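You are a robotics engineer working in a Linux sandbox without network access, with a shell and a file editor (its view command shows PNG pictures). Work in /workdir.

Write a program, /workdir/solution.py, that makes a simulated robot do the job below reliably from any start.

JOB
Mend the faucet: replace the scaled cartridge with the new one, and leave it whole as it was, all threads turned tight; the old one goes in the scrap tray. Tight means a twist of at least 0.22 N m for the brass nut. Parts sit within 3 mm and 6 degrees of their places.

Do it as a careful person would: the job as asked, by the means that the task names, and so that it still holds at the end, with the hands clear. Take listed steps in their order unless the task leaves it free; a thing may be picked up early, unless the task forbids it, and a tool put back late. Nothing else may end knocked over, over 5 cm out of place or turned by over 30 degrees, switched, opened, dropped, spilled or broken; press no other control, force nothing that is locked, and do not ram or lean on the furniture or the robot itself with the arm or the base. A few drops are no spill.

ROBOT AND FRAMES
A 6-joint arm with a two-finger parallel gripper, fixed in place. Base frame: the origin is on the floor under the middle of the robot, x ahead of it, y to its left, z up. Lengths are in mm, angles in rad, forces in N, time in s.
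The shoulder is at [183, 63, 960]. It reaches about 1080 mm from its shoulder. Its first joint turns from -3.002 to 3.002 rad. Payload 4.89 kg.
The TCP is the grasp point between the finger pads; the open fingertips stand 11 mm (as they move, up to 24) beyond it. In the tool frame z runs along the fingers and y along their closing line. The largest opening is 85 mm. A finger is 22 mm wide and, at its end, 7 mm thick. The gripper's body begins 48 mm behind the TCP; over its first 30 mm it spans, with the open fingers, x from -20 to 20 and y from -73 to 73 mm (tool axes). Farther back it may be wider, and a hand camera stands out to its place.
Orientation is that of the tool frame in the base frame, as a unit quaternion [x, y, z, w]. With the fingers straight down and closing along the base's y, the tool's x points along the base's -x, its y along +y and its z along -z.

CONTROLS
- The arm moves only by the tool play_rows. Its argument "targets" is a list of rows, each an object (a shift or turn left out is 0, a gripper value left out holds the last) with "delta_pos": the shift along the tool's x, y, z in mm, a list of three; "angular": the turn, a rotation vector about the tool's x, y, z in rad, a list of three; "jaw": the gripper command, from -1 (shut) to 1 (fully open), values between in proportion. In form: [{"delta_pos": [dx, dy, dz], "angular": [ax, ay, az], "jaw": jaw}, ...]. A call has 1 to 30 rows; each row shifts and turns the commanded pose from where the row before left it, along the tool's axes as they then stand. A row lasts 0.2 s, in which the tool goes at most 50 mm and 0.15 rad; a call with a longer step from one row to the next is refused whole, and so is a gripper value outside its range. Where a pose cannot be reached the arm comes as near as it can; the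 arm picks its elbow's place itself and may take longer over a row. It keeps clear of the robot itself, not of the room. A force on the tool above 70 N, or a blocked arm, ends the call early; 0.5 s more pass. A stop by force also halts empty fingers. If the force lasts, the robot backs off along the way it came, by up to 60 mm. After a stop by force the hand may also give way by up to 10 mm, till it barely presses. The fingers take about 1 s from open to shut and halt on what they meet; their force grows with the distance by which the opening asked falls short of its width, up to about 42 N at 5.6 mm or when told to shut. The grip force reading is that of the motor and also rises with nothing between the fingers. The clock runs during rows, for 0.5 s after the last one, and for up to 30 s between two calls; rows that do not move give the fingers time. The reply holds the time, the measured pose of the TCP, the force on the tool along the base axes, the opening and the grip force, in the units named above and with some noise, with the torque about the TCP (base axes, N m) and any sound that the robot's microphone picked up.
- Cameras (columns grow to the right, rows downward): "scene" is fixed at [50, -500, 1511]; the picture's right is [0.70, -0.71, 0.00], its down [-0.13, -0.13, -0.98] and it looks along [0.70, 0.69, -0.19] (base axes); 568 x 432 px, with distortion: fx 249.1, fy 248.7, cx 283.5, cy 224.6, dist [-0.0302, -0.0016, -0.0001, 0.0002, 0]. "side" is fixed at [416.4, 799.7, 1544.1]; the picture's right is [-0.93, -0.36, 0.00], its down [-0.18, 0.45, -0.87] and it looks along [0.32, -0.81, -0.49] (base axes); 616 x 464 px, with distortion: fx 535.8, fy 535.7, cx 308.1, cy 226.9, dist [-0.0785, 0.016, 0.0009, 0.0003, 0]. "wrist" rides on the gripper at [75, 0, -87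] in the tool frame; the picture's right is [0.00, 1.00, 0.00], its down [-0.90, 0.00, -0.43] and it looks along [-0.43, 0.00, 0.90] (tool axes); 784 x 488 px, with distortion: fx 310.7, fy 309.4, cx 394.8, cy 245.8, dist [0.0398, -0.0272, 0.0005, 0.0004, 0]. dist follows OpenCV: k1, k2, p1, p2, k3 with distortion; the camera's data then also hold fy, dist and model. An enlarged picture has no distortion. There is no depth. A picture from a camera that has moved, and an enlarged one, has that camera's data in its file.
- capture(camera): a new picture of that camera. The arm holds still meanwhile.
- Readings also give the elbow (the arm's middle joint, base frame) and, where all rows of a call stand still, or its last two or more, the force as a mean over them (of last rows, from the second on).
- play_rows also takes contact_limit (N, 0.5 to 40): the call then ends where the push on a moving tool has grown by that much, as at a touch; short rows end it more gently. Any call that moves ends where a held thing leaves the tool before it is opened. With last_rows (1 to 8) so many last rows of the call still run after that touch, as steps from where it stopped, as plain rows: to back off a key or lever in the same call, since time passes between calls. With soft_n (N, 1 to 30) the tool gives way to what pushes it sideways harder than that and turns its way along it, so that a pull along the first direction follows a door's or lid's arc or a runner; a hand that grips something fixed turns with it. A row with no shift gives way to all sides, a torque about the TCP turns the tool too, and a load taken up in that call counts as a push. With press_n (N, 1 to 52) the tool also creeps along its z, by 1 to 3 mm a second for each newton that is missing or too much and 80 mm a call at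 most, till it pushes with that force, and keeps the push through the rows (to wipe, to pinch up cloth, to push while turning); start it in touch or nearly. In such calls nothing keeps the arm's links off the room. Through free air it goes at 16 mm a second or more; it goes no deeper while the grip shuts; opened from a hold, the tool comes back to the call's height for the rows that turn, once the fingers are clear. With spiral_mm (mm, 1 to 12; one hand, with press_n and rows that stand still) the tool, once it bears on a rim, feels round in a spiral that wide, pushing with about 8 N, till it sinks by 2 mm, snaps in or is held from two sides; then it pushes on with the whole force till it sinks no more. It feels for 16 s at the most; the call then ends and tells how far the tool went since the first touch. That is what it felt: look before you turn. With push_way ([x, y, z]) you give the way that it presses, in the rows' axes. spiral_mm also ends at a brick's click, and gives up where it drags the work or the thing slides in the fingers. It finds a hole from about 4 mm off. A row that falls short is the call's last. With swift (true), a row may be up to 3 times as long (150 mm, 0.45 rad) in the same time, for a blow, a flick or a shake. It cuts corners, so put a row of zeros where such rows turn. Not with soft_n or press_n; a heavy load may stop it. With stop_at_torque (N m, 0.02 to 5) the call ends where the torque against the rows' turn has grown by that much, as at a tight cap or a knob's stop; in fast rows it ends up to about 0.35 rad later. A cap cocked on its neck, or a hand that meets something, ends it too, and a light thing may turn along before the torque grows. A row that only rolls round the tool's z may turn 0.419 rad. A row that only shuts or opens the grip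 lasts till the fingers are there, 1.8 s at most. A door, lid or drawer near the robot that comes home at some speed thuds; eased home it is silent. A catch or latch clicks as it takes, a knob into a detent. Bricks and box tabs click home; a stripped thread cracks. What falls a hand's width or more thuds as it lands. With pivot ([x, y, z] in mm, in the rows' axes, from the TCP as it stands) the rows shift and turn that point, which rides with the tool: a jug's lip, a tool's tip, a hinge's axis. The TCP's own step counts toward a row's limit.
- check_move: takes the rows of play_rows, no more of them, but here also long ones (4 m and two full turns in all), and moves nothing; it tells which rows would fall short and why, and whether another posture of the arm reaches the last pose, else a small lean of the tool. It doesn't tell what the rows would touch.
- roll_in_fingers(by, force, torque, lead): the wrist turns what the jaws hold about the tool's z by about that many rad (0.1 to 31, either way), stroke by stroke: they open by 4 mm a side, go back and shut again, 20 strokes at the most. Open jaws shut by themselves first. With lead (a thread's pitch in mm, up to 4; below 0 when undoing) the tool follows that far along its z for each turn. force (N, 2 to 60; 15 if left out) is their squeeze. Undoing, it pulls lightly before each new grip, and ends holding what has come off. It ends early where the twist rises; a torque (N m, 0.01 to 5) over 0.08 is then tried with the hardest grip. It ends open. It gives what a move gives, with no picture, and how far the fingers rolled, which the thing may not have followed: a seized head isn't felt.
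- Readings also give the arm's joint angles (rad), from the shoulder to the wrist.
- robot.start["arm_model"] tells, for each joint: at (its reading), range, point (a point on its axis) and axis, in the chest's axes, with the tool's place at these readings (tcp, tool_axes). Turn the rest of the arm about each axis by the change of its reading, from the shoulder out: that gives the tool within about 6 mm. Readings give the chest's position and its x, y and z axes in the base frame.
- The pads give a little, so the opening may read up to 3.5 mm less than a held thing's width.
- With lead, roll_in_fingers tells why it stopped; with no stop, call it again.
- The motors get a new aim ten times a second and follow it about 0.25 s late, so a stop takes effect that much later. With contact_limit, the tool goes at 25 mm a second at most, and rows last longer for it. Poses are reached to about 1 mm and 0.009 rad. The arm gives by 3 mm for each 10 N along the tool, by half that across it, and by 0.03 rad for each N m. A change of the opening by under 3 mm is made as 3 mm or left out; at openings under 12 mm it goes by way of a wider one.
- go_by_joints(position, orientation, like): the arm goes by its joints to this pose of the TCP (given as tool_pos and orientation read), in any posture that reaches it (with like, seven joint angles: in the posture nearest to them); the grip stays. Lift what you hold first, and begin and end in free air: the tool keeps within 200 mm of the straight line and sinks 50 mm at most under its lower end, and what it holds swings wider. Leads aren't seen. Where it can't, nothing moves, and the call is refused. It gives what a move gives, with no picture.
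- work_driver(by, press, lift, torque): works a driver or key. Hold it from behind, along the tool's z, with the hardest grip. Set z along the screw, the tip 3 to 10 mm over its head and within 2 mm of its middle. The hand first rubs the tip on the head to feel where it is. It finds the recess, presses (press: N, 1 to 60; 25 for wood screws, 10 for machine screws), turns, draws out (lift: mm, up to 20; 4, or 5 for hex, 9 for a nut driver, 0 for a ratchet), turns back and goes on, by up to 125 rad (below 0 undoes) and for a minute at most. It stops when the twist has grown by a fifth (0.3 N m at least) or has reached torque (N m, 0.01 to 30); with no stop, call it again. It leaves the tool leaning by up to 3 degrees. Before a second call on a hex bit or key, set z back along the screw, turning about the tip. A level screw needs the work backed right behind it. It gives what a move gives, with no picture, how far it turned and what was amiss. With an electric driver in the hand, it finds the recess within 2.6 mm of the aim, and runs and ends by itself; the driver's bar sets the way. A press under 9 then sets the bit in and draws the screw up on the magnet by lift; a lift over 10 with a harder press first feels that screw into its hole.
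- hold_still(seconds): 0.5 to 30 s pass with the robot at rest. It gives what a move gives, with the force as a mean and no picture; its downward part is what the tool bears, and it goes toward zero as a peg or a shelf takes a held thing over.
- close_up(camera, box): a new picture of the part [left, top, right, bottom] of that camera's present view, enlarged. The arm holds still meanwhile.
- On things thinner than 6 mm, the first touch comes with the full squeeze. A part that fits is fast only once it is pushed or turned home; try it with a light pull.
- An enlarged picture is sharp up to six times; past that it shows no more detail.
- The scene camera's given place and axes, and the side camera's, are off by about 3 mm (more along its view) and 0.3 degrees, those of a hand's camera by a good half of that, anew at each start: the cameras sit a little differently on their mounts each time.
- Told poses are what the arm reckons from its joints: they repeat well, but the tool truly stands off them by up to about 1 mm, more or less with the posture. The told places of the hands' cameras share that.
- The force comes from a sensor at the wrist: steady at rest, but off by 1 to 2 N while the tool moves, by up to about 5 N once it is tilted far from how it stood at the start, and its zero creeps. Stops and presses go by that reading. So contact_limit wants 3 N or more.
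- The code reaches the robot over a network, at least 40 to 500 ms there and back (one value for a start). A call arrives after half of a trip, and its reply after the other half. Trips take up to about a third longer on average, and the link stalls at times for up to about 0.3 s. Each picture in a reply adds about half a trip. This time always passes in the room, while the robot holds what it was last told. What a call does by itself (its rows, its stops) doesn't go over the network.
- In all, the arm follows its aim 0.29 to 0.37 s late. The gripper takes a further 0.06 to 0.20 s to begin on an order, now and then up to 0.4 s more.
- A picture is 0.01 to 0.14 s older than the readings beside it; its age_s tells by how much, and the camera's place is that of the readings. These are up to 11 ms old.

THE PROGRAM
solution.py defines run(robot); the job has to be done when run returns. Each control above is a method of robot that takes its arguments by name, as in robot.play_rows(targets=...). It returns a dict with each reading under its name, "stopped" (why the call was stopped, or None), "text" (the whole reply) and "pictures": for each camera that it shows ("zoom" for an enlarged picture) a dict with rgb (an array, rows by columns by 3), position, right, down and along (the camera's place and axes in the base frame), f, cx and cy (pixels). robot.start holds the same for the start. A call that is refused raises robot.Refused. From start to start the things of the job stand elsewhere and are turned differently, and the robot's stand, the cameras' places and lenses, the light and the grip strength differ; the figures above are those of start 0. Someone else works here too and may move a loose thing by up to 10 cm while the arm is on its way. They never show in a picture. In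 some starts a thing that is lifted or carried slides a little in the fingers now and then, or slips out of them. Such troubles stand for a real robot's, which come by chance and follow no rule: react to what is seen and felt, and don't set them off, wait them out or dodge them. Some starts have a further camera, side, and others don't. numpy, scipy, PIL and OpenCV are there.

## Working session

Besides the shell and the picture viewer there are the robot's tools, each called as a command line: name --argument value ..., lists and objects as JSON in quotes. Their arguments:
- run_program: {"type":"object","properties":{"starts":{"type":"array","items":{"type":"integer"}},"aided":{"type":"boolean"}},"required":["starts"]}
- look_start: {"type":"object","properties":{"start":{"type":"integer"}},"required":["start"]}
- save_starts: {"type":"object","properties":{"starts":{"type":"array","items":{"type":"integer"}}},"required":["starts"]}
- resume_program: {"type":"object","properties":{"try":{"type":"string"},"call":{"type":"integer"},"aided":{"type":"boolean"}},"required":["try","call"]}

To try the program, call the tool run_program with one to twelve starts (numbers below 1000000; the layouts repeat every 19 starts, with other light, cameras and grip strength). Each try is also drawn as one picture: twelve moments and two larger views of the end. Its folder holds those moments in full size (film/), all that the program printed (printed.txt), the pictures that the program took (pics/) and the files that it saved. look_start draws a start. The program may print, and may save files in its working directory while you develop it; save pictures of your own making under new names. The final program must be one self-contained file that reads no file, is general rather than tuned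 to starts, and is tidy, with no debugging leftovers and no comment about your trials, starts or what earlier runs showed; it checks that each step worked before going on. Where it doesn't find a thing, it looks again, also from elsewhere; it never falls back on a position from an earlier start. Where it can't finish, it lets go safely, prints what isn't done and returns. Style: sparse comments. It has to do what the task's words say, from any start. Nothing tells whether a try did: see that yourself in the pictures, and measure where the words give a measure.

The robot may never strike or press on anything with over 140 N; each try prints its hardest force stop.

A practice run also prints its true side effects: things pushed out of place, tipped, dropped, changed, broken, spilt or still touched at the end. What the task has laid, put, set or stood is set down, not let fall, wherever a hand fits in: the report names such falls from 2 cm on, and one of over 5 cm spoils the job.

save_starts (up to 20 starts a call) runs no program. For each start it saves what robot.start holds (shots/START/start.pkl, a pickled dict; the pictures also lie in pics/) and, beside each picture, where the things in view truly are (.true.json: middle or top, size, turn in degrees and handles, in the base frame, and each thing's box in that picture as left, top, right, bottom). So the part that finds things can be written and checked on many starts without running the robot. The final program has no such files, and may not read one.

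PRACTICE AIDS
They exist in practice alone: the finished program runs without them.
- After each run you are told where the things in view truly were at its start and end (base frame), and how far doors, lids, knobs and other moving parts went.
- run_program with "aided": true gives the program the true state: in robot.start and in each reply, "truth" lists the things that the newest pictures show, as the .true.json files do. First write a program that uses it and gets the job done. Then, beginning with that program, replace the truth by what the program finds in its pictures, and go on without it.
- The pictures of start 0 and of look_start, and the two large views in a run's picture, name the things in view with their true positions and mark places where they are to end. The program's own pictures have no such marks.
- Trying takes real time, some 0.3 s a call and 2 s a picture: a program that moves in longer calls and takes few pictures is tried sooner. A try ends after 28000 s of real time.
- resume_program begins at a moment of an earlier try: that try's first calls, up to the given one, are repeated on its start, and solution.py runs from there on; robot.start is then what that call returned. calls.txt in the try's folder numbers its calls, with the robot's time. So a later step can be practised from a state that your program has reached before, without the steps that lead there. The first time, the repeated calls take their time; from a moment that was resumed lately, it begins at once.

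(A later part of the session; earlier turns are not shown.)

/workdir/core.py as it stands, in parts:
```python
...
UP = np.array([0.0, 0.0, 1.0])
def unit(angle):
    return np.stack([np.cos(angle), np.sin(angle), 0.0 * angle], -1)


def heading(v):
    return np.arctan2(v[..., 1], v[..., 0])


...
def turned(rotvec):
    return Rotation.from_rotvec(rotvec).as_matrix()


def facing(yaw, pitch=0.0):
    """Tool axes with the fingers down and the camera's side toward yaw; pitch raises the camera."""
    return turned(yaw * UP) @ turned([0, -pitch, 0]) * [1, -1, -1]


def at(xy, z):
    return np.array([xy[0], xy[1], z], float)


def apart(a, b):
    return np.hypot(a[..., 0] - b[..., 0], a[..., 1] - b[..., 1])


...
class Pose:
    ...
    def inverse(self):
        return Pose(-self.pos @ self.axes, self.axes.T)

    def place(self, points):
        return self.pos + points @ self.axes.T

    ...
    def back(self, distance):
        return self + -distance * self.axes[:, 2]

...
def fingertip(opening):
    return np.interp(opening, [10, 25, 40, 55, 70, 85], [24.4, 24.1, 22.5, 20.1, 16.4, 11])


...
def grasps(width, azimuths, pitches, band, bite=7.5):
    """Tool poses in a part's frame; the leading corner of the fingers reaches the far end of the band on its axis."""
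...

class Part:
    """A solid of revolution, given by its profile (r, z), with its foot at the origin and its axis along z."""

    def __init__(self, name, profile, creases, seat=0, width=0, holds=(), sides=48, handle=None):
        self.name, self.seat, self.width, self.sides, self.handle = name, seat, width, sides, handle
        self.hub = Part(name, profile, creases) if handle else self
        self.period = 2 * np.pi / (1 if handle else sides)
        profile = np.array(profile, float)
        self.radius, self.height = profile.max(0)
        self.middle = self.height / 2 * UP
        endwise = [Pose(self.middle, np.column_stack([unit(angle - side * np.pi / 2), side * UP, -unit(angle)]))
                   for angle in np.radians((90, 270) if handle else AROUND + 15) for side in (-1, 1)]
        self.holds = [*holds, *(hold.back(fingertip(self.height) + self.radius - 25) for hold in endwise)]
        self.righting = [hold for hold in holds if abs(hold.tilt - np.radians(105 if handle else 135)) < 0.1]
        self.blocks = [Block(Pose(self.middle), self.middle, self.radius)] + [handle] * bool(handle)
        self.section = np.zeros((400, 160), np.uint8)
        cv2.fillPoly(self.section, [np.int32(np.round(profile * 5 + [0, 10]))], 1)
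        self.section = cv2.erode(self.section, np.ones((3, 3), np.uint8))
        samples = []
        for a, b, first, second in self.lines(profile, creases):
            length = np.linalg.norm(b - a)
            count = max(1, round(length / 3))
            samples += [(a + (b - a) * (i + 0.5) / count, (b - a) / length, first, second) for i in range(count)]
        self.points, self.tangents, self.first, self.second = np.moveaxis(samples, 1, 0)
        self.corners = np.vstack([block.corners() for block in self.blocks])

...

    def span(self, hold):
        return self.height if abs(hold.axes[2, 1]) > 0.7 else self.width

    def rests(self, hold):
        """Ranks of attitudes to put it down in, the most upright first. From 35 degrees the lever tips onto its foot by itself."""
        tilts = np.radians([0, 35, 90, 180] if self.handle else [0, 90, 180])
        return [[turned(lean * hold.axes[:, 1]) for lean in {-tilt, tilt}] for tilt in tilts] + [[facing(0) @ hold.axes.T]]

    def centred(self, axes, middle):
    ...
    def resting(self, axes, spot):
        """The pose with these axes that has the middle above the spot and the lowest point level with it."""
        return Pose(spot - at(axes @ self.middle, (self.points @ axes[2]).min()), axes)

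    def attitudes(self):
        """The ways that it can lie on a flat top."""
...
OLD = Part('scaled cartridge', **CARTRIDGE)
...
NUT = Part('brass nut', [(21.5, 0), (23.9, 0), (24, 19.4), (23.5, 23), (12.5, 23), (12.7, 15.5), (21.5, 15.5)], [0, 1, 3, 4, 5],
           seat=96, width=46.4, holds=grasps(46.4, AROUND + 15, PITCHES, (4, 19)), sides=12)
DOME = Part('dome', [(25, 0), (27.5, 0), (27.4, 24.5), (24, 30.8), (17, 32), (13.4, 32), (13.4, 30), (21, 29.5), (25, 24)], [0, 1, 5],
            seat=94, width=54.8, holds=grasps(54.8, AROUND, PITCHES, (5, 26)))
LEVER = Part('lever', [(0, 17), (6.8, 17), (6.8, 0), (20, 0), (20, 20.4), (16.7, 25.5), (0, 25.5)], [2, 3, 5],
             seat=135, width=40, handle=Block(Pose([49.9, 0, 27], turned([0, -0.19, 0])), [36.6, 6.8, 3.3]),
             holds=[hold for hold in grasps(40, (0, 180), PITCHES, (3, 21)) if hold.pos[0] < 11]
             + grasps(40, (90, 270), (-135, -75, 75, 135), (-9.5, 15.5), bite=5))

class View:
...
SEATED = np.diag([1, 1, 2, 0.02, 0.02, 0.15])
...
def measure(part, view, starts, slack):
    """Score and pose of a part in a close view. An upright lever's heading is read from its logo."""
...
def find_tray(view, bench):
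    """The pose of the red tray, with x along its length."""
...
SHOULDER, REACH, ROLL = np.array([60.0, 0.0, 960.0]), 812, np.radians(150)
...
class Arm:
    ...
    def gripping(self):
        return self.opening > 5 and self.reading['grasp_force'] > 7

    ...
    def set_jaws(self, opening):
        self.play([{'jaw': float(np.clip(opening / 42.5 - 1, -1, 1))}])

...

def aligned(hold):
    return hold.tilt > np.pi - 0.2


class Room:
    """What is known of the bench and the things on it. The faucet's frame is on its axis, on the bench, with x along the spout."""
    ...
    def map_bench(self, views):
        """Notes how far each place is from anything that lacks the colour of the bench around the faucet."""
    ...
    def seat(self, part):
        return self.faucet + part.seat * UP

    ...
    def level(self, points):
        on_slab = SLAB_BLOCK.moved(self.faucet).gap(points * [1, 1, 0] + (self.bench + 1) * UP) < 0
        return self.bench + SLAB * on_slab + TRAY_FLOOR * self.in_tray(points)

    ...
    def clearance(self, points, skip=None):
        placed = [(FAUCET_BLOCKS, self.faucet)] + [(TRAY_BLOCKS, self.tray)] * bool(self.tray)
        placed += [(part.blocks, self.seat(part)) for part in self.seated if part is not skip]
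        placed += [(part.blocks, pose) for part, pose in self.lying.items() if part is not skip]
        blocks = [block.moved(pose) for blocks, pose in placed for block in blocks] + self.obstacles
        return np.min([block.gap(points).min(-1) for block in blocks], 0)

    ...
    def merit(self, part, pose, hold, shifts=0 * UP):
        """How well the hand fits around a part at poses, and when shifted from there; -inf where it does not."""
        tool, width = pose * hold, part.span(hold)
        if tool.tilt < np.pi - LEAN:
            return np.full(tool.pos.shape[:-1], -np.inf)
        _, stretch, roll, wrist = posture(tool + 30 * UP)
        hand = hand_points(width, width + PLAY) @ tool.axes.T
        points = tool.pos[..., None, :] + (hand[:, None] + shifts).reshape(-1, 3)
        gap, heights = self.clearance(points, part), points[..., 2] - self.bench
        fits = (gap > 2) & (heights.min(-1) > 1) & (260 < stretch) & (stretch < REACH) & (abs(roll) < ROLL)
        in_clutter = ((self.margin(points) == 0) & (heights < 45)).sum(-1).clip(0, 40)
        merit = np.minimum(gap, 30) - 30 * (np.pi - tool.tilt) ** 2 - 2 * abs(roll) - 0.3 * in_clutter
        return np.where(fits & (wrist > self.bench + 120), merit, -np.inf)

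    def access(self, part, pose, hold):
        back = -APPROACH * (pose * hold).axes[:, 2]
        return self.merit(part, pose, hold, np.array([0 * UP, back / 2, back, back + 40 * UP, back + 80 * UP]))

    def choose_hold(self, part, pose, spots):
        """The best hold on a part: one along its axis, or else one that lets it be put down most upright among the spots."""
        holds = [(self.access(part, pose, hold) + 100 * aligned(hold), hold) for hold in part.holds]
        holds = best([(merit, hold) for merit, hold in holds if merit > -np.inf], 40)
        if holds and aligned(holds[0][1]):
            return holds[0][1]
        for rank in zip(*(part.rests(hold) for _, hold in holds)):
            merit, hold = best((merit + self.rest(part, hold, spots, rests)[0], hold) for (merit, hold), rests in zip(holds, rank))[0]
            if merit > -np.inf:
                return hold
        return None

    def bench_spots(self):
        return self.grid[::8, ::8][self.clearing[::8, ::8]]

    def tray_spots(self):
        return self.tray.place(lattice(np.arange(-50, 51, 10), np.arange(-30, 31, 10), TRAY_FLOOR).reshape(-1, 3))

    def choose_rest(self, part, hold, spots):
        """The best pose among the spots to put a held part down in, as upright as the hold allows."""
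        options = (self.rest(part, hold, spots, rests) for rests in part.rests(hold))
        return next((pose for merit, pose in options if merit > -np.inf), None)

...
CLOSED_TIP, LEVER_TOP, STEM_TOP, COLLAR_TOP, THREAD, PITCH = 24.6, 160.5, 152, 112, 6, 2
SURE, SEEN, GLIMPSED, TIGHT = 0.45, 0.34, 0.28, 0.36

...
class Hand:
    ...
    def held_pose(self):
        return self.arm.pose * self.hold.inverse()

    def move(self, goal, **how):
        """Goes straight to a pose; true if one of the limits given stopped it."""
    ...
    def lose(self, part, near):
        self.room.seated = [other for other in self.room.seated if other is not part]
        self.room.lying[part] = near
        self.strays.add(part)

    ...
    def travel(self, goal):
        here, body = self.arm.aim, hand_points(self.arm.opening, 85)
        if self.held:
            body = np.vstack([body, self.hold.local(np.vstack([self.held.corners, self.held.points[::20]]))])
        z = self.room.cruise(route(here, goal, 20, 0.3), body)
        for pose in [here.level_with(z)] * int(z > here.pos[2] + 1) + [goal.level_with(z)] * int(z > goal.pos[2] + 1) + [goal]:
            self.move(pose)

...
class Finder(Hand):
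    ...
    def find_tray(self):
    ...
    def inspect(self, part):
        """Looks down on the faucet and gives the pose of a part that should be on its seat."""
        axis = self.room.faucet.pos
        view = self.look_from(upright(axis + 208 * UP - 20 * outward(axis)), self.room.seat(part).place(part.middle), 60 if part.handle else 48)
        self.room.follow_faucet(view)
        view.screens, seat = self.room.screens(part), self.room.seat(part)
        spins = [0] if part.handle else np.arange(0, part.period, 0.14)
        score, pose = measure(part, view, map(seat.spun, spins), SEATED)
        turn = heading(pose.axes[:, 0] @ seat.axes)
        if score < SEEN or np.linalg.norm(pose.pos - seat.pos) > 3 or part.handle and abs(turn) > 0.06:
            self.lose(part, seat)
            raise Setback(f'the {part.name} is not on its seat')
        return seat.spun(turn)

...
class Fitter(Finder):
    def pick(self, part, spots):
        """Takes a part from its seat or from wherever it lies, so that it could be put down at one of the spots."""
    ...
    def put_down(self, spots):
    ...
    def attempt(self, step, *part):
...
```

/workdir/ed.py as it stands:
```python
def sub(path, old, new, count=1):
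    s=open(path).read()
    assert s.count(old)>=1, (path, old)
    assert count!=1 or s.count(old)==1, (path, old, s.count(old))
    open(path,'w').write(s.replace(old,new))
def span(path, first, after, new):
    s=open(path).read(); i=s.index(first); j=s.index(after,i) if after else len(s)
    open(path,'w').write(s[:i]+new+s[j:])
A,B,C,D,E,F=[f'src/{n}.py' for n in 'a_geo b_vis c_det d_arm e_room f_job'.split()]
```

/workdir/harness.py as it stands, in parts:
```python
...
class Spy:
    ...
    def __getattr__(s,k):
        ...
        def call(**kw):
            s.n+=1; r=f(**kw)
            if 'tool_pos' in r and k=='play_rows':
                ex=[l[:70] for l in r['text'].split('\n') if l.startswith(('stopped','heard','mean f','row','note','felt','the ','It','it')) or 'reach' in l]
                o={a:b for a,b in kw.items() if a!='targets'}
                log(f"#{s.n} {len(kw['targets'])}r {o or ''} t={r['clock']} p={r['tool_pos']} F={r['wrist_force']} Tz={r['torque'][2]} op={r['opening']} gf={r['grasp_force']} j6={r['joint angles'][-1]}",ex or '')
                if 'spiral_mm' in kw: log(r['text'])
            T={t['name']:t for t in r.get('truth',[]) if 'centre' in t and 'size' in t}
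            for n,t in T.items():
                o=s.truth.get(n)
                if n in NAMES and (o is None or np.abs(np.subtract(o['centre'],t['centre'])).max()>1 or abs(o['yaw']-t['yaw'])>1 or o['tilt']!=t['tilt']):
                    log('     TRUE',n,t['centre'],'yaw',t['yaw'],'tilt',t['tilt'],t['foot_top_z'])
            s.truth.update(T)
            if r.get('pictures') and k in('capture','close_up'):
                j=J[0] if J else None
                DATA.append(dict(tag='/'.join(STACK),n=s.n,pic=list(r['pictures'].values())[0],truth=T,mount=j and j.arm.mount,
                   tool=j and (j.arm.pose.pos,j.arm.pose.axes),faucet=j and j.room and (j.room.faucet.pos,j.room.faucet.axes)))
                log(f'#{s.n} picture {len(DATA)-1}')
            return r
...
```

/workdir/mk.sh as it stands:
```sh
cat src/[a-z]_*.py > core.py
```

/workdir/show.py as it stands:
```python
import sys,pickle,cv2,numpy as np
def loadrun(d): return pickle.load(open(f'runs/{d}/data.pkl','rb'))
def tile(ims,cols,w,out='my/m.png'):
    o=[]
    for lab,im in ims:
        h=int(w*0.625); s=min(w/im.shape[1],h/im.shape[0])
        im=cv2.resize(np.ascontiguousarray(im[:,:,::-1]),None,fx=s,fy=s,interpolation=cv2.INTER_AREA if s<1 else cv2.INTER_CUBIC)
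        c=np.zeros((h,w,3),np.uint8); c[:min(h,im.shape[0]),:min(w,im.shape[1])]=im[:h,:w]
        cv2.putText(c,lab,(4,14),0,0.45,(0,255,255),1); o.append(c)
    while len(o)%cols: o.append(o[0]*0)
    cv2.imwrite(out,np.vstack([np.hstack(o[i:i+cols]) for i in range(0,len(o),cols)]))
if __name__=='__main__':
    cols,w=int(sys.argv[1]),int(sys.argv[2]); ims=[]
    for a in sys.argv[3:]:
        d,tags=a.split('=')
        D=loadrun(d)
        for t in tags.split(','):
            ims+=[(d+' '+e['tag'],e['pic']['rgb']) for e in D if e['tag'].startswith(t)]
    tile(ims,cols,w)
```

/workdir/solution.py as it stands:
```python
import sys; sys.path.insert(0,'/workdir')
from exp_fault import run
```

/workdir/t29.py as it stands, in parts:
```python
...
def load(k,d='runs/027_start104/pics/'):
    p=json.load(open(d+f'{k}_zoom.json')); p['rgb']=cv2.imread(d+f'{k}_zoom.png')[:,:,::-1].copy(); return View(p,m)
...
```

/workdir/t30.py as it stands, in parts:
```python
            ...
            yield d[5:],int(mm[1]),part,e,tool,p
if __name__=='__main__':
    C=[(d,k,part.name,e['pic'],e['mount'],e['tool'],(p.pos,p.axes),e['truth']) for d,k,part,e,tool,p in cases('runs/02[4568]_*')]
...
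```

```bash
cd /workdir; cat > t39.py <<'EOF'
from dv2 import *
import sys,collections,os
from multiprocessing import Pool
def room(d):
    D=loadrun(d); e=[e for e in D if e['faucet']][0]
    R=Room(Pose(*e['faucet'])); vs=[View(x['pic'],x['mount']) for x in D if x['tag']=='survey'][:2]
    R.map_bench(vs); x=[x for x in D if x['tag']=='survey/find_tray'][-1]; R.tray=find_tray(View(x['pic'],x['mount']),R.bench)
    return R
ORDER=[OLD,NUT,DOME,LEVER]
def sample(R,part,rng):
    A=part.attitudes(); groups=collections.defaultdict(list)
    for a in A: groups[round(float(a[2,2]),1)].append(a)
    while True:
        g=list(groups.values())[rng.integers(len(groups))]; a=g[rng.integers(len(g))]
        spot=R.faucet.pos+rng.uniform(45,130)*unit(rng.uniform(0,6.28)); spot[2]=R.level(spot)
        pose=part.resting(a,spot); P=pose.place(part.points)
        if R.clearance(P+0.5*UP,part)>0: return pose
def one(d):
    R=room(d); rng=np.random.default_rng(1); out=[]
    for part in ORDER:
        if len(sys.argv)>2 and part.name.split()[-1] not in sys.argv[2:]: continue
        R.seated=ORDER[:ORDER.index(part)]
        for i in range(int(sys.argv[1])):
            pose=sample(R,part,rng); R.lying={part:pose}
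            h=R.choose_hold(part,pose,R.tray_spots() if part is OLD else R.bench_spots())
            acc=h is not None or any(R.access(part,pose,x)>-np.inf for x in part.holds)
            l=R.faucet.inverse()*pose
            out.append((part.name,h is not None,acc,d[4:],l.place(part.middle).round().tolist(),round(np.degrees(l.tilt)),round(np.degrees(heading(l.axes[:,0 if part.handle else 2])))))
    return out
if __name__=='__main__':
    with Pool(2) as p: O=sum(p.map(one,['053_start1','053_start5','053_start11','053_start15','053_start16','032_start114']),[])
    for n in {o[0] for o in O}:
        X=[o for o in O if o[0]==n]; bad=[o for o in X if not o[1]]
        print(n,len(bad),'/',len(X)); [print('   ',*o[2:]) for o in bad[:14]]
EOF
time timeout 570 python3 t39.py 40
```

```text
dome 15 / 240
    False start11 [3.0, -94.0, 16.0] 180 135
    False start11 [66.0, -98.0, 27.0] 90 -140
    False start11 [99.0, -37.0, 54.0] 0 0
    False start11 [-20.0, -56.0, 66.0] 90 -61
    False start15 [3.0, -94.0, 16.0] 180 135
    False start15 [66.0, -97.0, 27.0] 90 -140
    False start15 [67.0, -41.0, 54.0] 180 135
    False start15 [100.0, -36.0, 54.0] 0 0
    False start15 [-20.0, -56.0, 66.0] 90 -61
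    False start16 [3.0, -94.0, 16.0] 180 135
    False start16 [66.0, -97.0, 27.0] 90 -140
    False start16 [67.0, -41.0, 54.0] 180 135
    False start16 [99.0, -36.0, 54.0] 0 0
    False start16 [-20.0, -56.0, 66.0] 90 -61
lever 73 / 240
    False start1 [111.0, 25.0, 58.0] 90 -129
    False start1 [-36.0, -33.0, 58.0] 90 -66
    False start1 [-88.0, -80.0, 13.0] 0 -66
    False start1 [62.0, 39.0, 58.0] 90 127
    False start1 [118.0, 16.0, 51.0] 0 167
    False start1 [127.0, 12.0, 58.0] 90 14
    False start1 [-18.0, -51.0, 51.0] 0 -173
    False start1 [-43.0, -26.0, 51.0] 0 151
    False start1 [-53.0, -19.0, 51.0] 0 -78
    False start1 [52.0, -52.0, 51.0] 0 -14
    False start1 [77.0, 39.0, 58.0] 90 -117
    False start1 [-7.0, 97.0, 20.0] 90 143
    False start5 [-100.0, -61.0, 13.0] 0 -37
    False start5 [-1.0, -51.0, 53.0] 174 136
scaled cartridge 21 / 240
    False start5 [33.0, -49.0, 56.0] 90 53
    False start5 [50.0, -46.0, 56.0] 90 64
    False start5 [-49.0, 89.0, 17.0] 90 -22
    False start5 [61.0, 49.0, 56.0] 90 -159
    False start5 [-96.0, 34.0, 17.0] 90 -73
    False start11 [71.0, -64.0, 56.0] 90 168
    False start11 [34.0, -98.0, 17.0] 90 -27
    False start11 [111.0, -25.0, 76.0] 0 0
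    False start11 [89.0, 49.0, 56.0] 90 -112
    False start11 [-40.0, 90.0, 17.0] 90 -146
    False start15 [71.0, -63.0, 56.0] 90 168
    False start15 [34.0, -98.0, 17.0] 90 -26
    False start15 [111.0, -24.0, 76.0] 0 0
    False start15 [89.0, 49.0, 56.0] 90 -112
brass nut 15 / 240
    False start1 [96.0, 6.0, 50.0] 0 0
    False start11 [10.0, -88.0, 23.0] 90 -84
    False start11 [51.0, -43.0, 62.0] 90 77
    False start11 [124.0, -21.0, 50.0] 180 151
    False start11 [115.0, -14.0, 50.0] 0 0
    False start15 [10.0, -88.0, 23.0] 90 -84
    False start15 [51.0, -43.0, 62.0] 90 77
    False start15 [124.0, -21.0, 50.0] 180 151
    False start15 [115.0, -13.0, 50.0] 0 0
    False start16 [10.0, -88.0, 23.0] 90 -84
    False start16 [51.0, -43.0, 62.0] 90 77
    False start16 [106.0, -26.0, 50.0] 180 159
    False start16 [124.0, -21.0, 50.0] 180 151
    False start16 [13.0, -49.0, 62.0] 90 134
real	5m50.678s
user	11m18.182s
sys	0m0.719s
```

```bash
cd /workdir; python3 - <<'EOF'
import pickle
s=pickle.load(open('shots/0/start.pkl','rb')); m=s['arm_model']
print({k:(v if k!='joints' else [(j['range']) for j in v]) for k,v in m.items()} if isinstance(m,dict) else m)
EOF
grep -n "ROLL" src/*.py | cut -c1-170
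```

```text
{'at': [-1.09676, -0.29304, 0.0, 1.31842, 1.0259, 1.5708, -1.09642], 'range': [[-2.96706, 2.96706], [-1.65806, 1.95477], [0.0, 0.0], [0.03491, 2.86234], [-1.15192, 4.76475], [-2.96706, 2.96706], [-3.05433, 3.05433]], 'point': [[60.0, 0.0, 0.0], [182.8, 63.0, 0.0], [182.8, 63.0, 0.0], [10.2, 112.4, 406.9], [163.2, -185.7, 610.2], [276.2, -127.7, 610.2], [321.8, -216.8, 510.3]], 'axis': [[0.0, 0.0, 1.0], [0.8897, 0.4566, 0.0], [0.0, 0.0, 0.0], [0.8897, 0.4566, 0.0], [-0.8897, -0.4566, 0.0], [-0.4566, 0.8897, -0.0005], [0.0002, -0.0004, -1.0]], 'slides': [False, False, False, False, False, False, False], 'tcp': [321.9, -216.8, 368.2], 'tool_axes': [[-1.0, 0.0003, -0.0002], [0.0003, 1.0, -0.0004], [0.0002, -0.0004, -1.0]]}
src/d_arm.py:3:SHOULDER, REACH, ROLL = np.array([60.0, 0.0, 960.0]), 812, np.radians(150)
src/e_room.py:86:        fits = (gap > 2) & (heights.min(-1) > 1) & (260 < stretch) & (stretch < REACH) & (abs(roll) < ROLL)
src/f_job.py:288:            stroke = self.arm.roll + ROLL
src/f_job.py:293:            self.regrip(2 * ROLL, height)
src/f_job.py:302:            stroke = min(ROLL - start, left - 1.8) if quick else ROLL - start
src/f_job.py:307:            if self.arm.roll > ROLL - 0.1:
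src/f_job.py:308:                self.regrip(-2 * ROLL, max(PITCH * left / (2 * np.pi), 0))
src/f_job.py:341:        if abs(roll) > ROLL and not part.handle:
```

```bash
cd /workdir; python3 - <<'EOF'
from ed import *
sub(A,'''        self.holds = [*holds, *(hold.back(fingertip(self.height) + self.radius - 25) for hold in endwise)]
''','''        self.holds = [*holds, *(hold.back(fingertip(self.height) + self.radius - 25) for hold in endwise)]
        for along, side in product((0, 24), range(4)) if handle else ():
            frame = handle.pose * Pose([along, 0, 0], turned([side * np.pi / 2, 0, 0]))
            self.holds += [frame * hold for hold in grasps(10, (0, 180), (-30, -15, 0, 15, 30), [-4 if side else -9], bite=4)]
''')
sub(A,'''    def span(self, hold):
        return self.height if abs(hold.axes[2, 1]) > 0.7 else self.width
''','''    def span(self, hold):
        endwise = int(abs(hold.axes[2, 1]) > 0.7)
        return 2 * self.handle.half[1 + endwise] if off_axis(hold) else (self.width, self.height)[endwise]
''')
sub(A,'''class Part:
''','''def off_axis(hold):
    return apart(hold.back(-15).pos, UP) > 35


def aligned(hold):
    return hold.tilt > np.pi - 0.2 and not off_axis(hold)


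class Part:
''')
sub(A,"2 * self.handle.half[1 + endwise] if off_axis(hold) else","2 * self.handle.half[1 + endwise] if self.handle and off_axis(hold) else")
sub(A,"grasps(40, (90, 270), (-135, -75, 75, 135), (-9.5, 15.5), bite=5))","grasps(40, (90, 270), (-160, -135, -105, -75, 75, 105, 135, 160, 180), (-9.5, 15.5), bite=5))")
sub(E,'''def aligned(hold):
    return hold.tilt > np.pi - 0.2


''','')
sub(E,"+ 100 * aligned(hold), hold)","+ 100 * aligned(hold) - 25 * off_axis(hold), hold)")
sub(E,"& (abs(roll) < ROLL)\n","& (abs(roll) < ROLL + 0.25)\n")
sub(E,"- 2 * abs(roll) - 0.3 * in_clutter","- 2 * abs(roll) - 20 * (abs(roll) > ROLL) - 0.3 * in_clutter")
sub(D,"self.opening > 5 and","self.opening > 4 and")
EOF
sh mk.sh; python3 - <<'EOF'
from core import *
print(len(LEVER.holds),len(LEVER.righting),sum(map(off_axis,LEVER.holds)),sum(map(aligned,LEVER.holds)),[sum(map(off_axis,p.holds)) for p in (DOME,NUT,OLD)])
for h in LEVER.holds:
    if 100<np.degrees(h.tilt)<110 or 70<np.degrees(h.tilt)<80: print(np.degrees(h.tilt).round(),h.axes[:,2].round(1),h.axes[:,1].round(1),h.pos.round(),off_axis(h),any(h is r for r in LEVER.righting))
EOF
time timeout 570 python3 t39.py 60 lever
```

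```text
140 6 80 2 [np.int64(0), np.int64(0), np.int64(0)]
105.0 [ 1.  -0.  -0.3] [-0. -1. -0.] [-14.   0.  19.] False True
75.0 [ 1.  -0.   0.3] [-0. -1. -0.] [-14.   0.   5.] False False
75.0 [ 1.  -0.   0.3] [ 0.  1. -0.] [-14.   0.   5.] False False
105.0 [ 1.  -0.  -0.3] [ 0.  1. -0.] [-14.   0.  19.] False True
75.0 [-0.  -1.   0.3] [ 1. -0. -0.] [ 0. 17. -1.] False False
105.0 [-0.  -1.  -0.3] [ 1. -0. -0.] [ 0. 17.  7.] False True
105.0 [ 0.   1.  -0.3] [ 1. -0. -0.] [ -0. -17.   7.] False True
75.0 [0.  1.  0.3] [ 1. -0. -0.] [ -0. -17.  -1.] False False
75.0 [0.  1.  0.3] [-1.  0. -0.] [ -0. -17.  -1.] False False
105.0 [ 0.   1.  -0.3] [-1.  0. -0.] [ -0. -17.   7.] False True
105.0 [-0.  -1.  -0.3] [-1.  0. -0.] [ 0. 17.  7.] False True
75.0 [-0.  -1.   0.3] [-1.  0. -0.] [ 0. 17. -1.] False False
lever 41 / 360
    False start1 [-11.0, -86.0, 13.0] 0 10
    True start1 [-11.0, -58.0, 58.0] 90 107
    False start1 [114.0, 23.0, 51.0] 0 167
    False start1 [7.0, 57.0, 58.0] 90 -117
    False start1 [107.0, -26.0, 51.0] 0 -2
    False start1 [86.0, -30.0, 51.0] 0 30
    False start1 [51.0, -46.0, 58.0] 90 66
    False start5 [-92.0, 54.0, 20.0] 90 -72
    True start5 [33.0, -49.0, 58.0] 90 152
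    False start5 [-36.0, 45.0, 58.0] 90 -72
    True start11 [54.0, 92.0, 20.0] 90 -163
    True start11 [-49.0, -32.0, 58.0] 90 61
    False start11 [45.0, 36.0, 58.0] 90 -163
    False start11 [25.0, 59.0, 58.0] 90 -47
real	3m33.028s
user	6m17.762s
sys	0m0.942s
```

```bash
cd /workdir; python3 - <<'EOF'
from ed import *
sub(A,'''        return [[turned(lean * hold.axes[:, 1]) for lean in {-tilt, tilt}] for tilt in tilts] + [[facing(0) @ hold.axes.T]]
''','''        sides = [turned([roll, 0, 0]) for roll in (-np.pi / 2, np.pi / 2)] if self.handle else [facing(0) @ hold.axes.T]
        return [[turned(lean * hold.axes[:, 1]) for lean in {-tilt, tilt}] for tilt in tilts] + [sides]
''')
sub(F,'''        if score < SEEN or np.linalg.norm(pose.pos - seat.pos) > 3 or part.handle and abs(turn) > 0.06:
''','''        nut_bare = part is DOME and measure(NUT, view, map(self.room.seat(NUT).spun, (0, 0.13, 0.26, 0.39)), SEATED)[0] > SURE
        if score < EXPECTED or nut_bare or np.linalg.norm(pose.pos - seat.pos) > 3 or part.handle and abs(turn) > 0.06:
''')
sub(F,"SURE, SEEN, GLIMPSED, TIGHT = 0.45, 0.34, 0.28, 0.36","SURE, SEEN, GLIMPSED, EXPECTED, TIGHT = 0.45, 0.34, 0.28, 0.24, 0.36")
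EOF
sh mk.sh; sed -i "s/if top=='none' and part is not NEW or .*: continue/if not (top=='dome' and name=='nut'): continue/" t38.py; timeout 500 python3 t38.py | tr -d "'"; cat exp_drop.py
```

```text
(nut, dome) 86 0.24 [(0.28, 2.1, 032/115, 39), (0.28, 2.2, 026/9, 37), (0.29, 1.1, 024/8, 39), (0.29, 2.2, 024/8, 20), (0.3, 1.9, 024/6, 16)]
import sys; sys.path.insert(0,'/workdir')
from aided1 import *
from dev import Proxy
def go(robot,layout,seed,F,head,tilted):
    rng=np.random.default_rng(seed)
    robot=Proxy(robot,layout); a=Arm(robot); B=880
    V=unit(head); U=unit(head-np.pi/2); F=at(F,0)
    def look(p,tag,side=0,half=75,z=1085):
        az=np.arctan2(*(p[:2]-a.pivot)[::-1]); q=at(p,z)-35*unit(az)+side*unit(az+np.pi/2)
        a.go(q,np.arctan2(*(q[:2]-a.pivot)[::-1])+np.pi); a.shot(tag,at(p,B+15),half)
    a.go(at(a.pos,1090),jaw=85); a.shot('all'); look(F-200*V,'all',half=300); a.shot('all')
    def foot(n):
        t=a.truth[n]; return at(t['centre'],t['foot_top_z'][0])+33.7*unit(np.radians(t['yaw']))*(n=='faucet lever')
    try:
        for n,u,v in (('faucet lever',10,-390),('faucet dome',30,-290),('brass nut',0,-200),('new cartridge',-30,-130),('scaled cartridge',-95,150)):
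            out=[]
            for k in range(6):
                p=foot(n); y=a.mid(p)
                if n=='faucet lever': y+=wrap(np.radians(a.truth[n]['yaw'])-y)
                if n=='brass nut': y+=wrap(np.radians(a.truth[n]['yaw']+15)-y,np.pi/6)
                if abs(y-a.mid(p))>2.9: break
                a.go(at(a.pos,1085)); a.go(at(p,1085),y,jaw=WIDE[n]+16); a.go(at(p,p[2]+GRIP[n]),step=25); a.jaw(WIDE[n]-3.5)
                a.go(at(p,1040+GRIP[n]),step=30)
                q=F+u*U+v*V; d=rng.uniform(0,6.28)
                a.go(at(q,1040+GRIP[n]-(60 if tilted else 0)),a.mid(q),lean=unit(d)*tilted,step=30)
                e=rng.uniform(0,6.28)
                a.go(a.aim[:3]+(0 if tilted else 60)*unit(e)*[0.3,1,0],lean=unit(d)*tilted,step=20,jaw=85,still=8)
                a.go(at(a.pos,1090)); a.shot('after')
                t=a.truth[n]; out.append((t['tilt'],t['foot_top_z'],np.round(np.array(t['centre'][:2])-q[:2]).tolist()))
                if t['tilt']>3 or abs(t['foot_top_z'][0]-880)>2: break
            print(n,out)
        for n in NAMES[:5]:
            p=np.array(a.truth[n]['centre'])
            if p[2]<800: continue
            for side in (-90,90): look(p,'lie:'+n,side)
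            print(n,a.truth[n])
    finally: pickle.dump(a.data,open('data.pkl','wb'))
```

```bash
cd /workdir; cat > exp_handle.py <<'EOF'
import harness
from harness import *
def main(robot):
    f=Fitter(robot); rng=np.random.default_rng(int(robot.start['pictures']['wrist']['rgb'].astype(int).sum())%1000)
    f.attempt(f.survey); f.attempt(f.remove,LEVER); ALL=list(LEVER.holds)
    def by_handle():
        LEVER.holds=[h for h in ALL if off_axis(h)]
        try: f.pick(LEVER,f.room.bench_spots())
        finally: LEVER.holds=ALL
        print('  held',f.hold.pos.round(),np.degrees(f.hold.tilt).round(),'opening',f.arm.opening,'tilt',np.degrees(f.held_pose.tilt).round(),end=' -> ')
        f.put_down(f.room.bench_spots()); print(np.degrees(f.room.lying[LEVER].tilt).round(),'stray' if LEVER in f.strays else 'seen')
    def toss(k):
        f.pick(LEVER,f.room.bench_spots())
        spot=f.room.choose_rest(LEVER,f.hold,f.room.bench_spots()); axes=spot.axes@turned([rng.choice([-1,1])*(0.9,1.0,0.8)[k%3],rng.uniform(-.3,.3),0])
        goal=LEVER.resting(axes,at(spot.pos,f.room.bench+(30,110,70)[k%3]))*f.hold
        if goal.tilt<2.0: goal=spot*f.hold+80*UP
        f.travel(goal); f.lose(LEVER,Pose(at(f.held_pose.pos,f.room.bench))); f.held=None; f.arm.set_jaws(85); robot.hold_still(seconds=2); f.move(f.arm.aim+40*UP)
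    f.attempt(by_handle)
    for k in range(5):
        f.attempt(toss,k); f.attempt(by_handle)
    f.attempt(f.fit,LEVER)
def run(robot): harness.run(robot,main)
EOF
printf "import sys; sys.path.insert(0,'/workdir')\nfrom exp_handle import run\n" > solution.py
```

```text
(no output)
```

run_program --starts '[1,11]' --aided true

```text
start 1: the program ran to its end; ended at 805 s after 382 calls; force stops 0; side effects: none; picture: runs/054_start1/film.png
truly, at the start (base frame, mm): new cartridge middle [810.0, -197.0, 917.0], turned 142.0 degrees; faucet dome middle [765.0, -70.0, 990.0], turned -90.0 degrees; faucet lever middle [765.0, -36.0, 1034.0], turned -90.0 degrees; scrap tray top [750.0, 245.0, 884.0], turned 0.0 degrees
truly, at the end (base frame, mm): new cartridge middle [810.0, -197.0, 917.0], turned 142.0 degrees; faucet dome middle [765.0, -70.0, 990.0], turned -90.0 degrees; faucet lever middle [765.0, -36.0, 1034.0], turned -90.0 degrees; scrap tray top [750.0, 245.0, 884.0], turned 0.0 degrees; kitchen faucet middle [765.0, -5.0, 942.0], turned -90.0 degrees; toe kick panel middle [950.0, -20.0, 888.0], turned -90.0 degrees; left batten screw middle [934.0, -250.0, 910.0], slid to 22.0 (shut 0.0, open 22.0); scrap tray middle [750.0, 245.0, 894.0], turned 0.0 degrees; left cleat screw middle [1037.0, -260.0, 932.0], slid to 0.0 (shut 0.0, open 22.0); glue block middle [960.0, 200.0, 897.0], turned -85.0 degrees; salvaged batten middle [930.0, -360.0, 899.0], turned -92.0 degrees; charged battery middle [1108.0, 60.0, 906.0], turned 177.0 degrees; middle cleat screw middle [1040.0, -360.0, 932.0], slid to 0.0 (shut 0.0, open 22.0)
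truly, parts that move: left batten screw slides from 0 (shut) to 22 (open) mm: 22 at the start, 22 to 22 on the way, 22 at the end; left cleat screw slides from 0 (shut) to 22 (open) mm: 0 at the start, 0 to 0 on the way, 0 at the end; middle cleat screw slides from 0 (shut) to 22 (open) mm: 0 at the start, 0 to 0 on the way, 0 at the end; glue gun trigger slides from 0 (shut) to 12 (open) mm: -0 at the start, -0 to -0 on the way, -0 at the end; impact driver chuck turns from 0 (shut) to 360 (open) degrees: 0 at the start, 0 to 0 on the way, 0 at the end; glue gun switch turns from -25 (shut) to 25 (open) degrees: -25 at the start, -25 to -25 on the way, -25 at the end; glue gun battery gauge button slides from 0 (shut) to 2 (open) mm: -0 at the start, -0 to -0 on the way, -0 at the end; right cleat screw slides from 0 (shut) to 22 (open) mm: 0 at the start, 0 to 0 on the way, 0 at the end
  held [52.  0. 45.] 176.0 opening 16.1 tilt 0.0 -> 0.0 seen
  held [52.  0. 45.] 176.0 opening 16.1 tilt 0.0 -> 0.0 seen
  held [49. -0.  4.] 4.0 opening 16.1 tilt 174.0 -> 180.0 stray
Trying again: the lever slipped out of the fingers
  held [73. 20. 32.] 90.0 opening 6.8 tilt 90.0 -> 90.0 seen
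  held [54. -0.  7.] 11.0 opening 16.1 tilt 174.0 -> 180.0 stray
  held [54. -0.  7.] 11.0 opening 16.1 tilt 173.0 -> 180.0 stray

start 11: the program ran to its end; ended at 1635 s after 500 calls; force stops 0; side effects: none; picture: runs/054_start11/film.png
truly, at the start (base frame, mm): new cartridge middle [735.0, 373.0, 917.0], turned -155.0 degrees; faucet dome middle [626.0, 527.0, 990.0], turned -45.0 degrees; faucet lever middle [602.0, 551.0, 1034.0], turned -45.0 degrees; scaled cartridge middle [626.0, 527.0, 995.0], turned -45.0 degrees; scrap tray top [392.0, 739.0, 884.0], turned 45.0 degrees
truly, at the end (base frame, mm): new cartridge middle [735.0, 373.0, 917.0], turned -155.0 degrees; faucet dome middle [626.0, 527.0, 990.0], turned -45.0 degrees; brass nut middle [626.0, 527.0, 987.0], turned -45.0 degrees; faucet lever middle [975.0, 317.0, 895.0], turned 152.0 degrees; scaled cartridge middle [626.0, 527.0, 995.0], turned -45.0 degrees; scrap tray top [392.0, 739.0, 884.0], turned 45.0 degrees; kitchen faucet middle [580.0, 573.0, 942.0], turned -45.0 degrees; left batten screw middle [872.0, 519.0, 910.0], slid to 22.0 (shut 0.0, open 22.0); toe kick panel middle [721.0, 693.0, 888.0], turned -45.0 degrees; left cleat screw middle [952.0, 585.0, 932.0], slid to 0.0 (shut 0.0, open 22.0); salvaged batten middle [948.0, 439.0, 899.0], turned -47.0 degrees; charged battery gauge button middle [743.0, 808.0, 895.0], slid to -0.0 (shut 0.0, open 2.0); middle cleat screw middle [1025.0, 516.0, 932.0], slid to 0.0 (shut 0.0, open 22.0); hanging cleat middle [1025.0, 516.0, 899.0], turned -43.0 degrees; charged battery middle [776.0, 861.0, 906.0], turned -138.0 degrees; glue gun trigger middle [996.0, 773.0, 1015.0], slid to -0.0 (shut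 0.0, open 12.0)
truly, parts that move: left batten screw slides from 0 (shut) to 22 (open) mm: 22 at the start, 22 to 22 on the way, 22 at the end; charged battery gauge button slides from 0 (shut) to 2 (open) mm: -0 at the start, -0 to -0 on the way, -0 at the end; left cleat screw slides from 0 (shut) to 22 (open) mm: 0 at the start, 0 to 0 on the way, 0 at the end; glue gun trigger slides from 0 (shut) to 12 (open) mm: -0 at the start, -0 to -0 on the way, -0 at the end; right cleat screw slides from 0 (shut) to 22 (open) mm: 0 at the start, 0 to 0 on the way, 0 at the end; middle cleat screw slides from 0 (shut) to 22 (open) mm: 0 at the start, 0 to 0 on the way, 0 at the end; impact driver chuck turns from 0 (shut) to 360 (open) degrees: 0 at the start, 0 to 0 on the way, 0 at the end; right batten screw slides from 0 (shut) to 22 (open) mm: 22 at the start, 22 to 22 on the way, 22 at the end
  held [52.  0. 45.] 176.0 opening 16.0 tilt 0.0 -> 0.0 seen
  held [52.  0. 45.] 176.0 opening 16.0 tilt 0.0 -> 0.0 seen
Trying again: the lever slipped out of the fingers
Trying again: the fingers cannot get at the lever
Trying again: the fingers cannot get at the lever
Trying again: the fingers cannot get at the lever
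Trying again: the fingers cannot get at the lever
Trying again: the fingers cannot get at the lever
Traceback (most recent call last):
  File "/workdir/harness.py", line 71, in run
    try: (main or core.run)(Spy(robot))
         ~~~~~~~~~~~~~~~~~~^^^^^^^^^^^^
  File "/workdir/exp_handle.py", line 20, in main
    f.attempt(toss,k); f.attempt(by_handle)
    ~~~~~~~~~^^^^^^^^
  File "/workdir/core.py", line 1237, in attempt
    return step(*part)
  File "/workdir/exp_handle.py", line 13, in toss
    f.pick(LEVER,f.room.bench_spots())
    ~~~~~~^^^^^^^^^^^^^^^^^^^^^^^^^^^^
  File "/workdir/harness.py", line 47, in g
    try: r=f(*a,**k)
           ~^^^^^^^^
  File "/workdir/core.py", line 1045, in pick
    self.search(part)
    ~~~~~~~~~~~^^^^^^
  File "/workdir/harness.py", line 47, in g
    try: r=f(*a,**k)
           ~^^^^^^^^
  File "/workdir/core.py", line 1037, in search
    raise Impasse(f'the {part.name} was not found')
core.Impasse: the lever was not found
```

```bash
cd /workdir; n=$(grep -n "slipped" runs/054_start11/log.txt | head -1 | cut -d: -f1); sed -n "$((n-22)),$((n+30))p" runs/054_start11/log.txt | grep -v picture | sed 's/^ *//' | cut -c1-175 | head -48; echo; n=$(grep -n "slipped" runs/054_start1/log.txt | head -1 | cut -d: -f1); sed -n "$((n-14)),$((n+1))p" runs/054_start1/log.txt | grep -v picture | sed 's/^ *//' | cut -c1-175
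```

```text
< choose_hold <[ -0.  -12.4  -8.2] tilt 45 yaw 90.0> 1.5s
#164 1r  t=324.1 p=[802.0, -263.6, 1084.7] F=[-0.6, -1.2, 0.5] Tz=0.0 op=52.4 gf=0.1 j6=-0.003 ['mean force: [-0.7, -1.15, 0.37]']
#165 18r  t=328.5 p=[746.2, -359.6, 1003.2] F=[1.2, -0.9, 1.1] Tz=0.24 op=52.4 gf=0.1 j6=1.121 
#166 2r  t=329.8 p=[746.0, -359.2, 951.5] F=[1.5, -1.6, 0.8] Tz=0.29 op=52.4 gf=0.1 j6=1.124 
> confirm lever
fit (0.50, <[ 766.4 -310.7  905.7] tilt 172 yaw 149.6>) expected 
< confirm True 0.2s
#168 1r  t=331.2 p=[748.7, -352.0, 944.9] F=[1.4, -1.5, 0.8] Tz=0.28 op=52.4 gf=0.1 j6=1.136 
#169 9r {'contact_limit': 7} t=333.9 p=[761.4, -322.0, 913.1] F=[1.4, -1.8, 0.8] Tz=0.29 op=52.4 gf=0.0 j6=1.18 
#170 1r  t=335.9 p=[761.3, -322.2, 913.3] F=[1.1, -1.4, 1.3] Tz=0.25 op=40.0 gf=16.1 j6=1.18 ['mean force: [1.33, -1.63, 1.13]']
TRUE faucet lever [736.0, -293.0, 893.0] yaw -29.0 tilt 173 [869.0, 918.0]
#171 12r {'contact_limit': 15} t=339.2 p=[745.7, -358.6, 951.2] F=[1.7, -1.7, 0.8] Tz=0.3 op=36.4 gf=0.1 j6=1.127 ['stopped in row 12: the held thing left the tool; the comman
TRUE faucet lever [702.0, -318.0, 893.0] yaw -29.0 tilt 174 [869.0, 917.0]
! pick Setback('the lever slipped out of the fingers')
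> let_gosed: invalid option -- '2'
Usage: sed [OPTION]... {script-only-if-no-other-script} [input-file]...

  -n, --quiet, --silent
                 suppress automatic printing of pattern space
      --debug
                 annotate program execution
  -e script, --expression=script
                 add the script to the commands to be executed
  -f script-file, --file=script-file
                 add the contents of script-file to the commands to be executed
  --follow-symlinks
                 follow symlinks when processing in place
  -i[SUFFIX], --in-place[=SUFFIX]
                 edit files in place (makes backup if SUFFIX supplied)
  -l N, --line-length=N
                 specify the desired line-wrap length for the 'l' command
  --posix
                 disable all GNU extensions.
  -E, -r, --regexp-extended
                 use extended regular expressions in the script
                 (for portability use POSIX -E).
  -s, --separate
                 consider files as separate rather than as a single,
                 continuous long stream.
      --sandbox
                 operate in sandbox mode (disable e/r/w commands).
  -u, --unbuffered
                 load minimal amounts of data from the input files and flush
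                 the output buffers more often
  -z, --null-data
                 separate lines by NUL characters
      --help     display this help and exit
      --version  output version information and exit

If no -e, --expression, -f, or --file option is given, then the first
non-option argument is taken as the sed script to interpret.  All
remaining arguments are names of input files; if no input files are
specified, then the standard input is read.

GNU sed home page: <https://www.gnu.org/software/sed/>.
General help using GNU software: <https://www.gnu.org/gethelp/>.
```

```bash
cd /workdir; n=$(grep -n "slipped" runs/054_start11/log.txt | head -1 | cut -d: -f1); m=$((n>22?n-22:1)); sed -n "$m,$((n+30))p" runs/054_start11/log.txt | grep -v picture | sed 's/^ *//' | cut -c1-175 | head -40
```

```text
> survey
#1 1r  t=1.1 p=[308.7, 402.8, 1245.4] F=[0.3, 0.0, 0.4] Tz=0.0 op=85.2 gf=0.0 j6=0.731 ['mean force: [0.02, -0.03, -0.04]']
TRUE new cartridge [735.0, 373.0, 917.0] yaw -155.0 tilt 0 [880.0, 954.0]
TRUE faucet dome [626.0, 527.0, 990.0] yaw -45.0 tilt 0 [974.0, 1006.0]
TRUE faucet lever [602.0, 551.0, 1034.0] yaw -45.0 tilt 0 [1015.0, 1052.0]
TRUE scaled cartridge [626.0, 527.0, 995.0] yaw -45.0 tilt 0 [958.0, 1032.0]
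#2 10r  t=4.2 p=[333.3, 442.0, 1290.5] F=[-0.2, 0.2, -1.1] Tz=-0.01 op=85.2 gf=0.1 j6=-0.291 
#4 4r  t=6.7 p=[415.8, 378.5, 1290.3] F=[-0.3, 0.1, -0.8] Tz=-0.04 op=85.2 gf=0.1 j6=-0.291 
> measure_faucet (view, [[302.3 297.5]
[301.5 289.2]]) [ 624.1  524.9 1040. ] -3.90
#6 7r  t=9.8 p=[510.5, 515.4, 1210.4] F=[0.1, -0.3, 0.0] Tz=0.0 op=85.2 gf=0.1 j6=0.503 
< solve_mount ([-0.3 -0.2  0.  -0.  -0.  -0. ], [ 626.5  526.5 1040.3], -3.92) 0.0s
#8 4r  t=12.4 p=[582.8, 484.9, 1130.3] F=[-0.3, 0.1, 0.1] Tz=0.01 op=85.2 gf=0.1 j6=-0.003 
< solve_mount ([-1.3 -0.2  0.8 -0.   0.  -0. ], [ 625.5  526.2 1042.9], -3.92) 0.0s
#10 19r  t=17.9 p=[625.4, 526.1, 1082.5] F=[-0.4, -0.4, -0.4] Tz=0.0 op=85.2 gf=0.1 j6=2.601 
< solve_mount ([-1.2 -0.5  0.8 -0.   0.  -0. ], [ 625.5  526.4 1042.2], -3.91) 0.0s
#12 12r  t=22.0 p=[625.3, 526.1, 1082.0] F=[-0.2, -0.2, 0.0] Tz=-0.01 op=85.2 gf=0.0 j6=0.998 
< solve_mount ([-1.2 -0.4  1.1 -0.   0.  -0. ], [ 625.4  526.3 1042. ], -3.92) 0.0s
#14 12r  t=26.2 p=[625.5, 526.2, 1081.8] F=[0.1, -0.2, -0.2] Tz=0.0 op=85.2 gf=0.1 j6=-0.55 
< solve_mount ([-1.2 -0.5  1.  -0.   0.  -0. ], [ 625.4  526.4 1041.8], -3.92) 0.0s
#16 12r  t=30.3 p=[625.5, 526.3, 1081.7] F=[-0.3, -0.3, -0.3] Tz=0.0 op=85.2 gf=0.1 j6=-2.101 
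< solve_mount ([-1.3 -0.5  1.  -0.   0.  -0. ], [ 625.4  526.3 1041.8], -3.92) 0.0s
```

```bash
cd /workdir; n=$(grep -n "TRUE faucet lever \[975" runs/054_start11/log.txt | head -1 | cut -d: -f1); sed -n "$((n-22)),$((n+3))p" runs/054_start11/log.txt | grep -v "picture" | sed 's/^ *//' | cut -c1-165 | tail -22
```

```text
< choose_hold <[ 0.   0.  25.5] tilt 180 yaw 0.0> 0.0s
#108 1r  t=221.9 p=[806.5, 262.1, 980.6] F=[-0.3, 0.2, -0.2] Tz=0.0 op=52.0 gf=0.1 j6=0.168 ['mean force: [-0.14, 0.17, -0.28]']
#109 1r  t=223.2 p=[806.7, 261.8, 991.7] F=[0.0, 0.3, -0.6] Tz=-0.01 op=52.0 gf=0.1 j6=0.168 
#110 2r  t=224.6 p=[862.0, 262.6, 992.2] F=[-0.1, 0.4, 0.2] Tz=0.01 op=52.0 gf=0.0 j6=0.14 
#111 1r  t=225.9 p=[862.0, 262.4, 960.8] F=[-0.2, 0.6, 0.3] Tz=0.0 op=52.0 gf=0.0 j6=0.14 
> confirm lever
fit (0.64, <[863.  262.1 880.4] tilt 0 yaw -179.8>) expected 
< confirm True 0.2s
#113 1r  t=228.0 p=[862.7, 262.8, 951.4] F=[0.0, 0.0, 0.8] Tz=0.02 op=52.0 gf=0.1 j6=0.155 
#114 10r {'contact_limit': 7} t=231.1 p=[862.9, 262.6, 905.9] F=[0.2, 0.0, 0.2] Tz=0.0 op=52.0 gf=0.0 j6=0.155 
#115 1r  t=233.4 p=[862.9, 262.7, 906.1] F=[0.1, 0.1, 0.3] Tz=-0.01 op=40.0 gf=17.4 j6=0.155 ['mean force: [0.1, 0.16, 0.41]']
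#116 11r {'contact_limit': 15} t=236.7 p=[863.2, 262.8, 960.8] F=[-0.3, 0.2, -1.1] Tz=0.0 op=40.0 gf=17.5 j6=0.155 
TRUE faucet lever [830.0, 263.0, 953.0] yaw 0.0 tilt 0 [935.0, 972.0]
< choose_rest <[865.4 262.3 880.3] tilt 0 yaw 180.0> 0.3s
#117 3r  t=238.6 p=[862.7, 262.5, 1025.7] F=[0.3, 0.4, -1.4] Tz=-0.04 op=40.0 gf=17.7 j6=0.155 
TRUE faucet lever [830.0, 263.0, 1018.0] yaw 0.0 tilt 0 [999.0, 1036.0]
#118 8r  t=241.3 p=[864.8, 250.8, 1026.6] F=[-0.1, 1.7, -2.6] Tz=-0.05 op=38.8 gf=0.7 j6=-0.147 
TRUE faucet lever [843.0, 297.0, 921.0] yaw 53.0 tilt 12 [891.0, 951.0]
TRUE faucet lever [975.0, 317.0, 895.0] yaw 152.0 tilt 90 [868.0, 923.0]
> let_go
> release
#120 1r  t=245.9 p=[864.7, 250.8, 1026.4] F=[0.2, 1.6, -2.2] Tz=-0.02 op=50.8 gf=0.1 j6=-0.147 ['mean force: [-0.06, 1.69, -2.4]']
```

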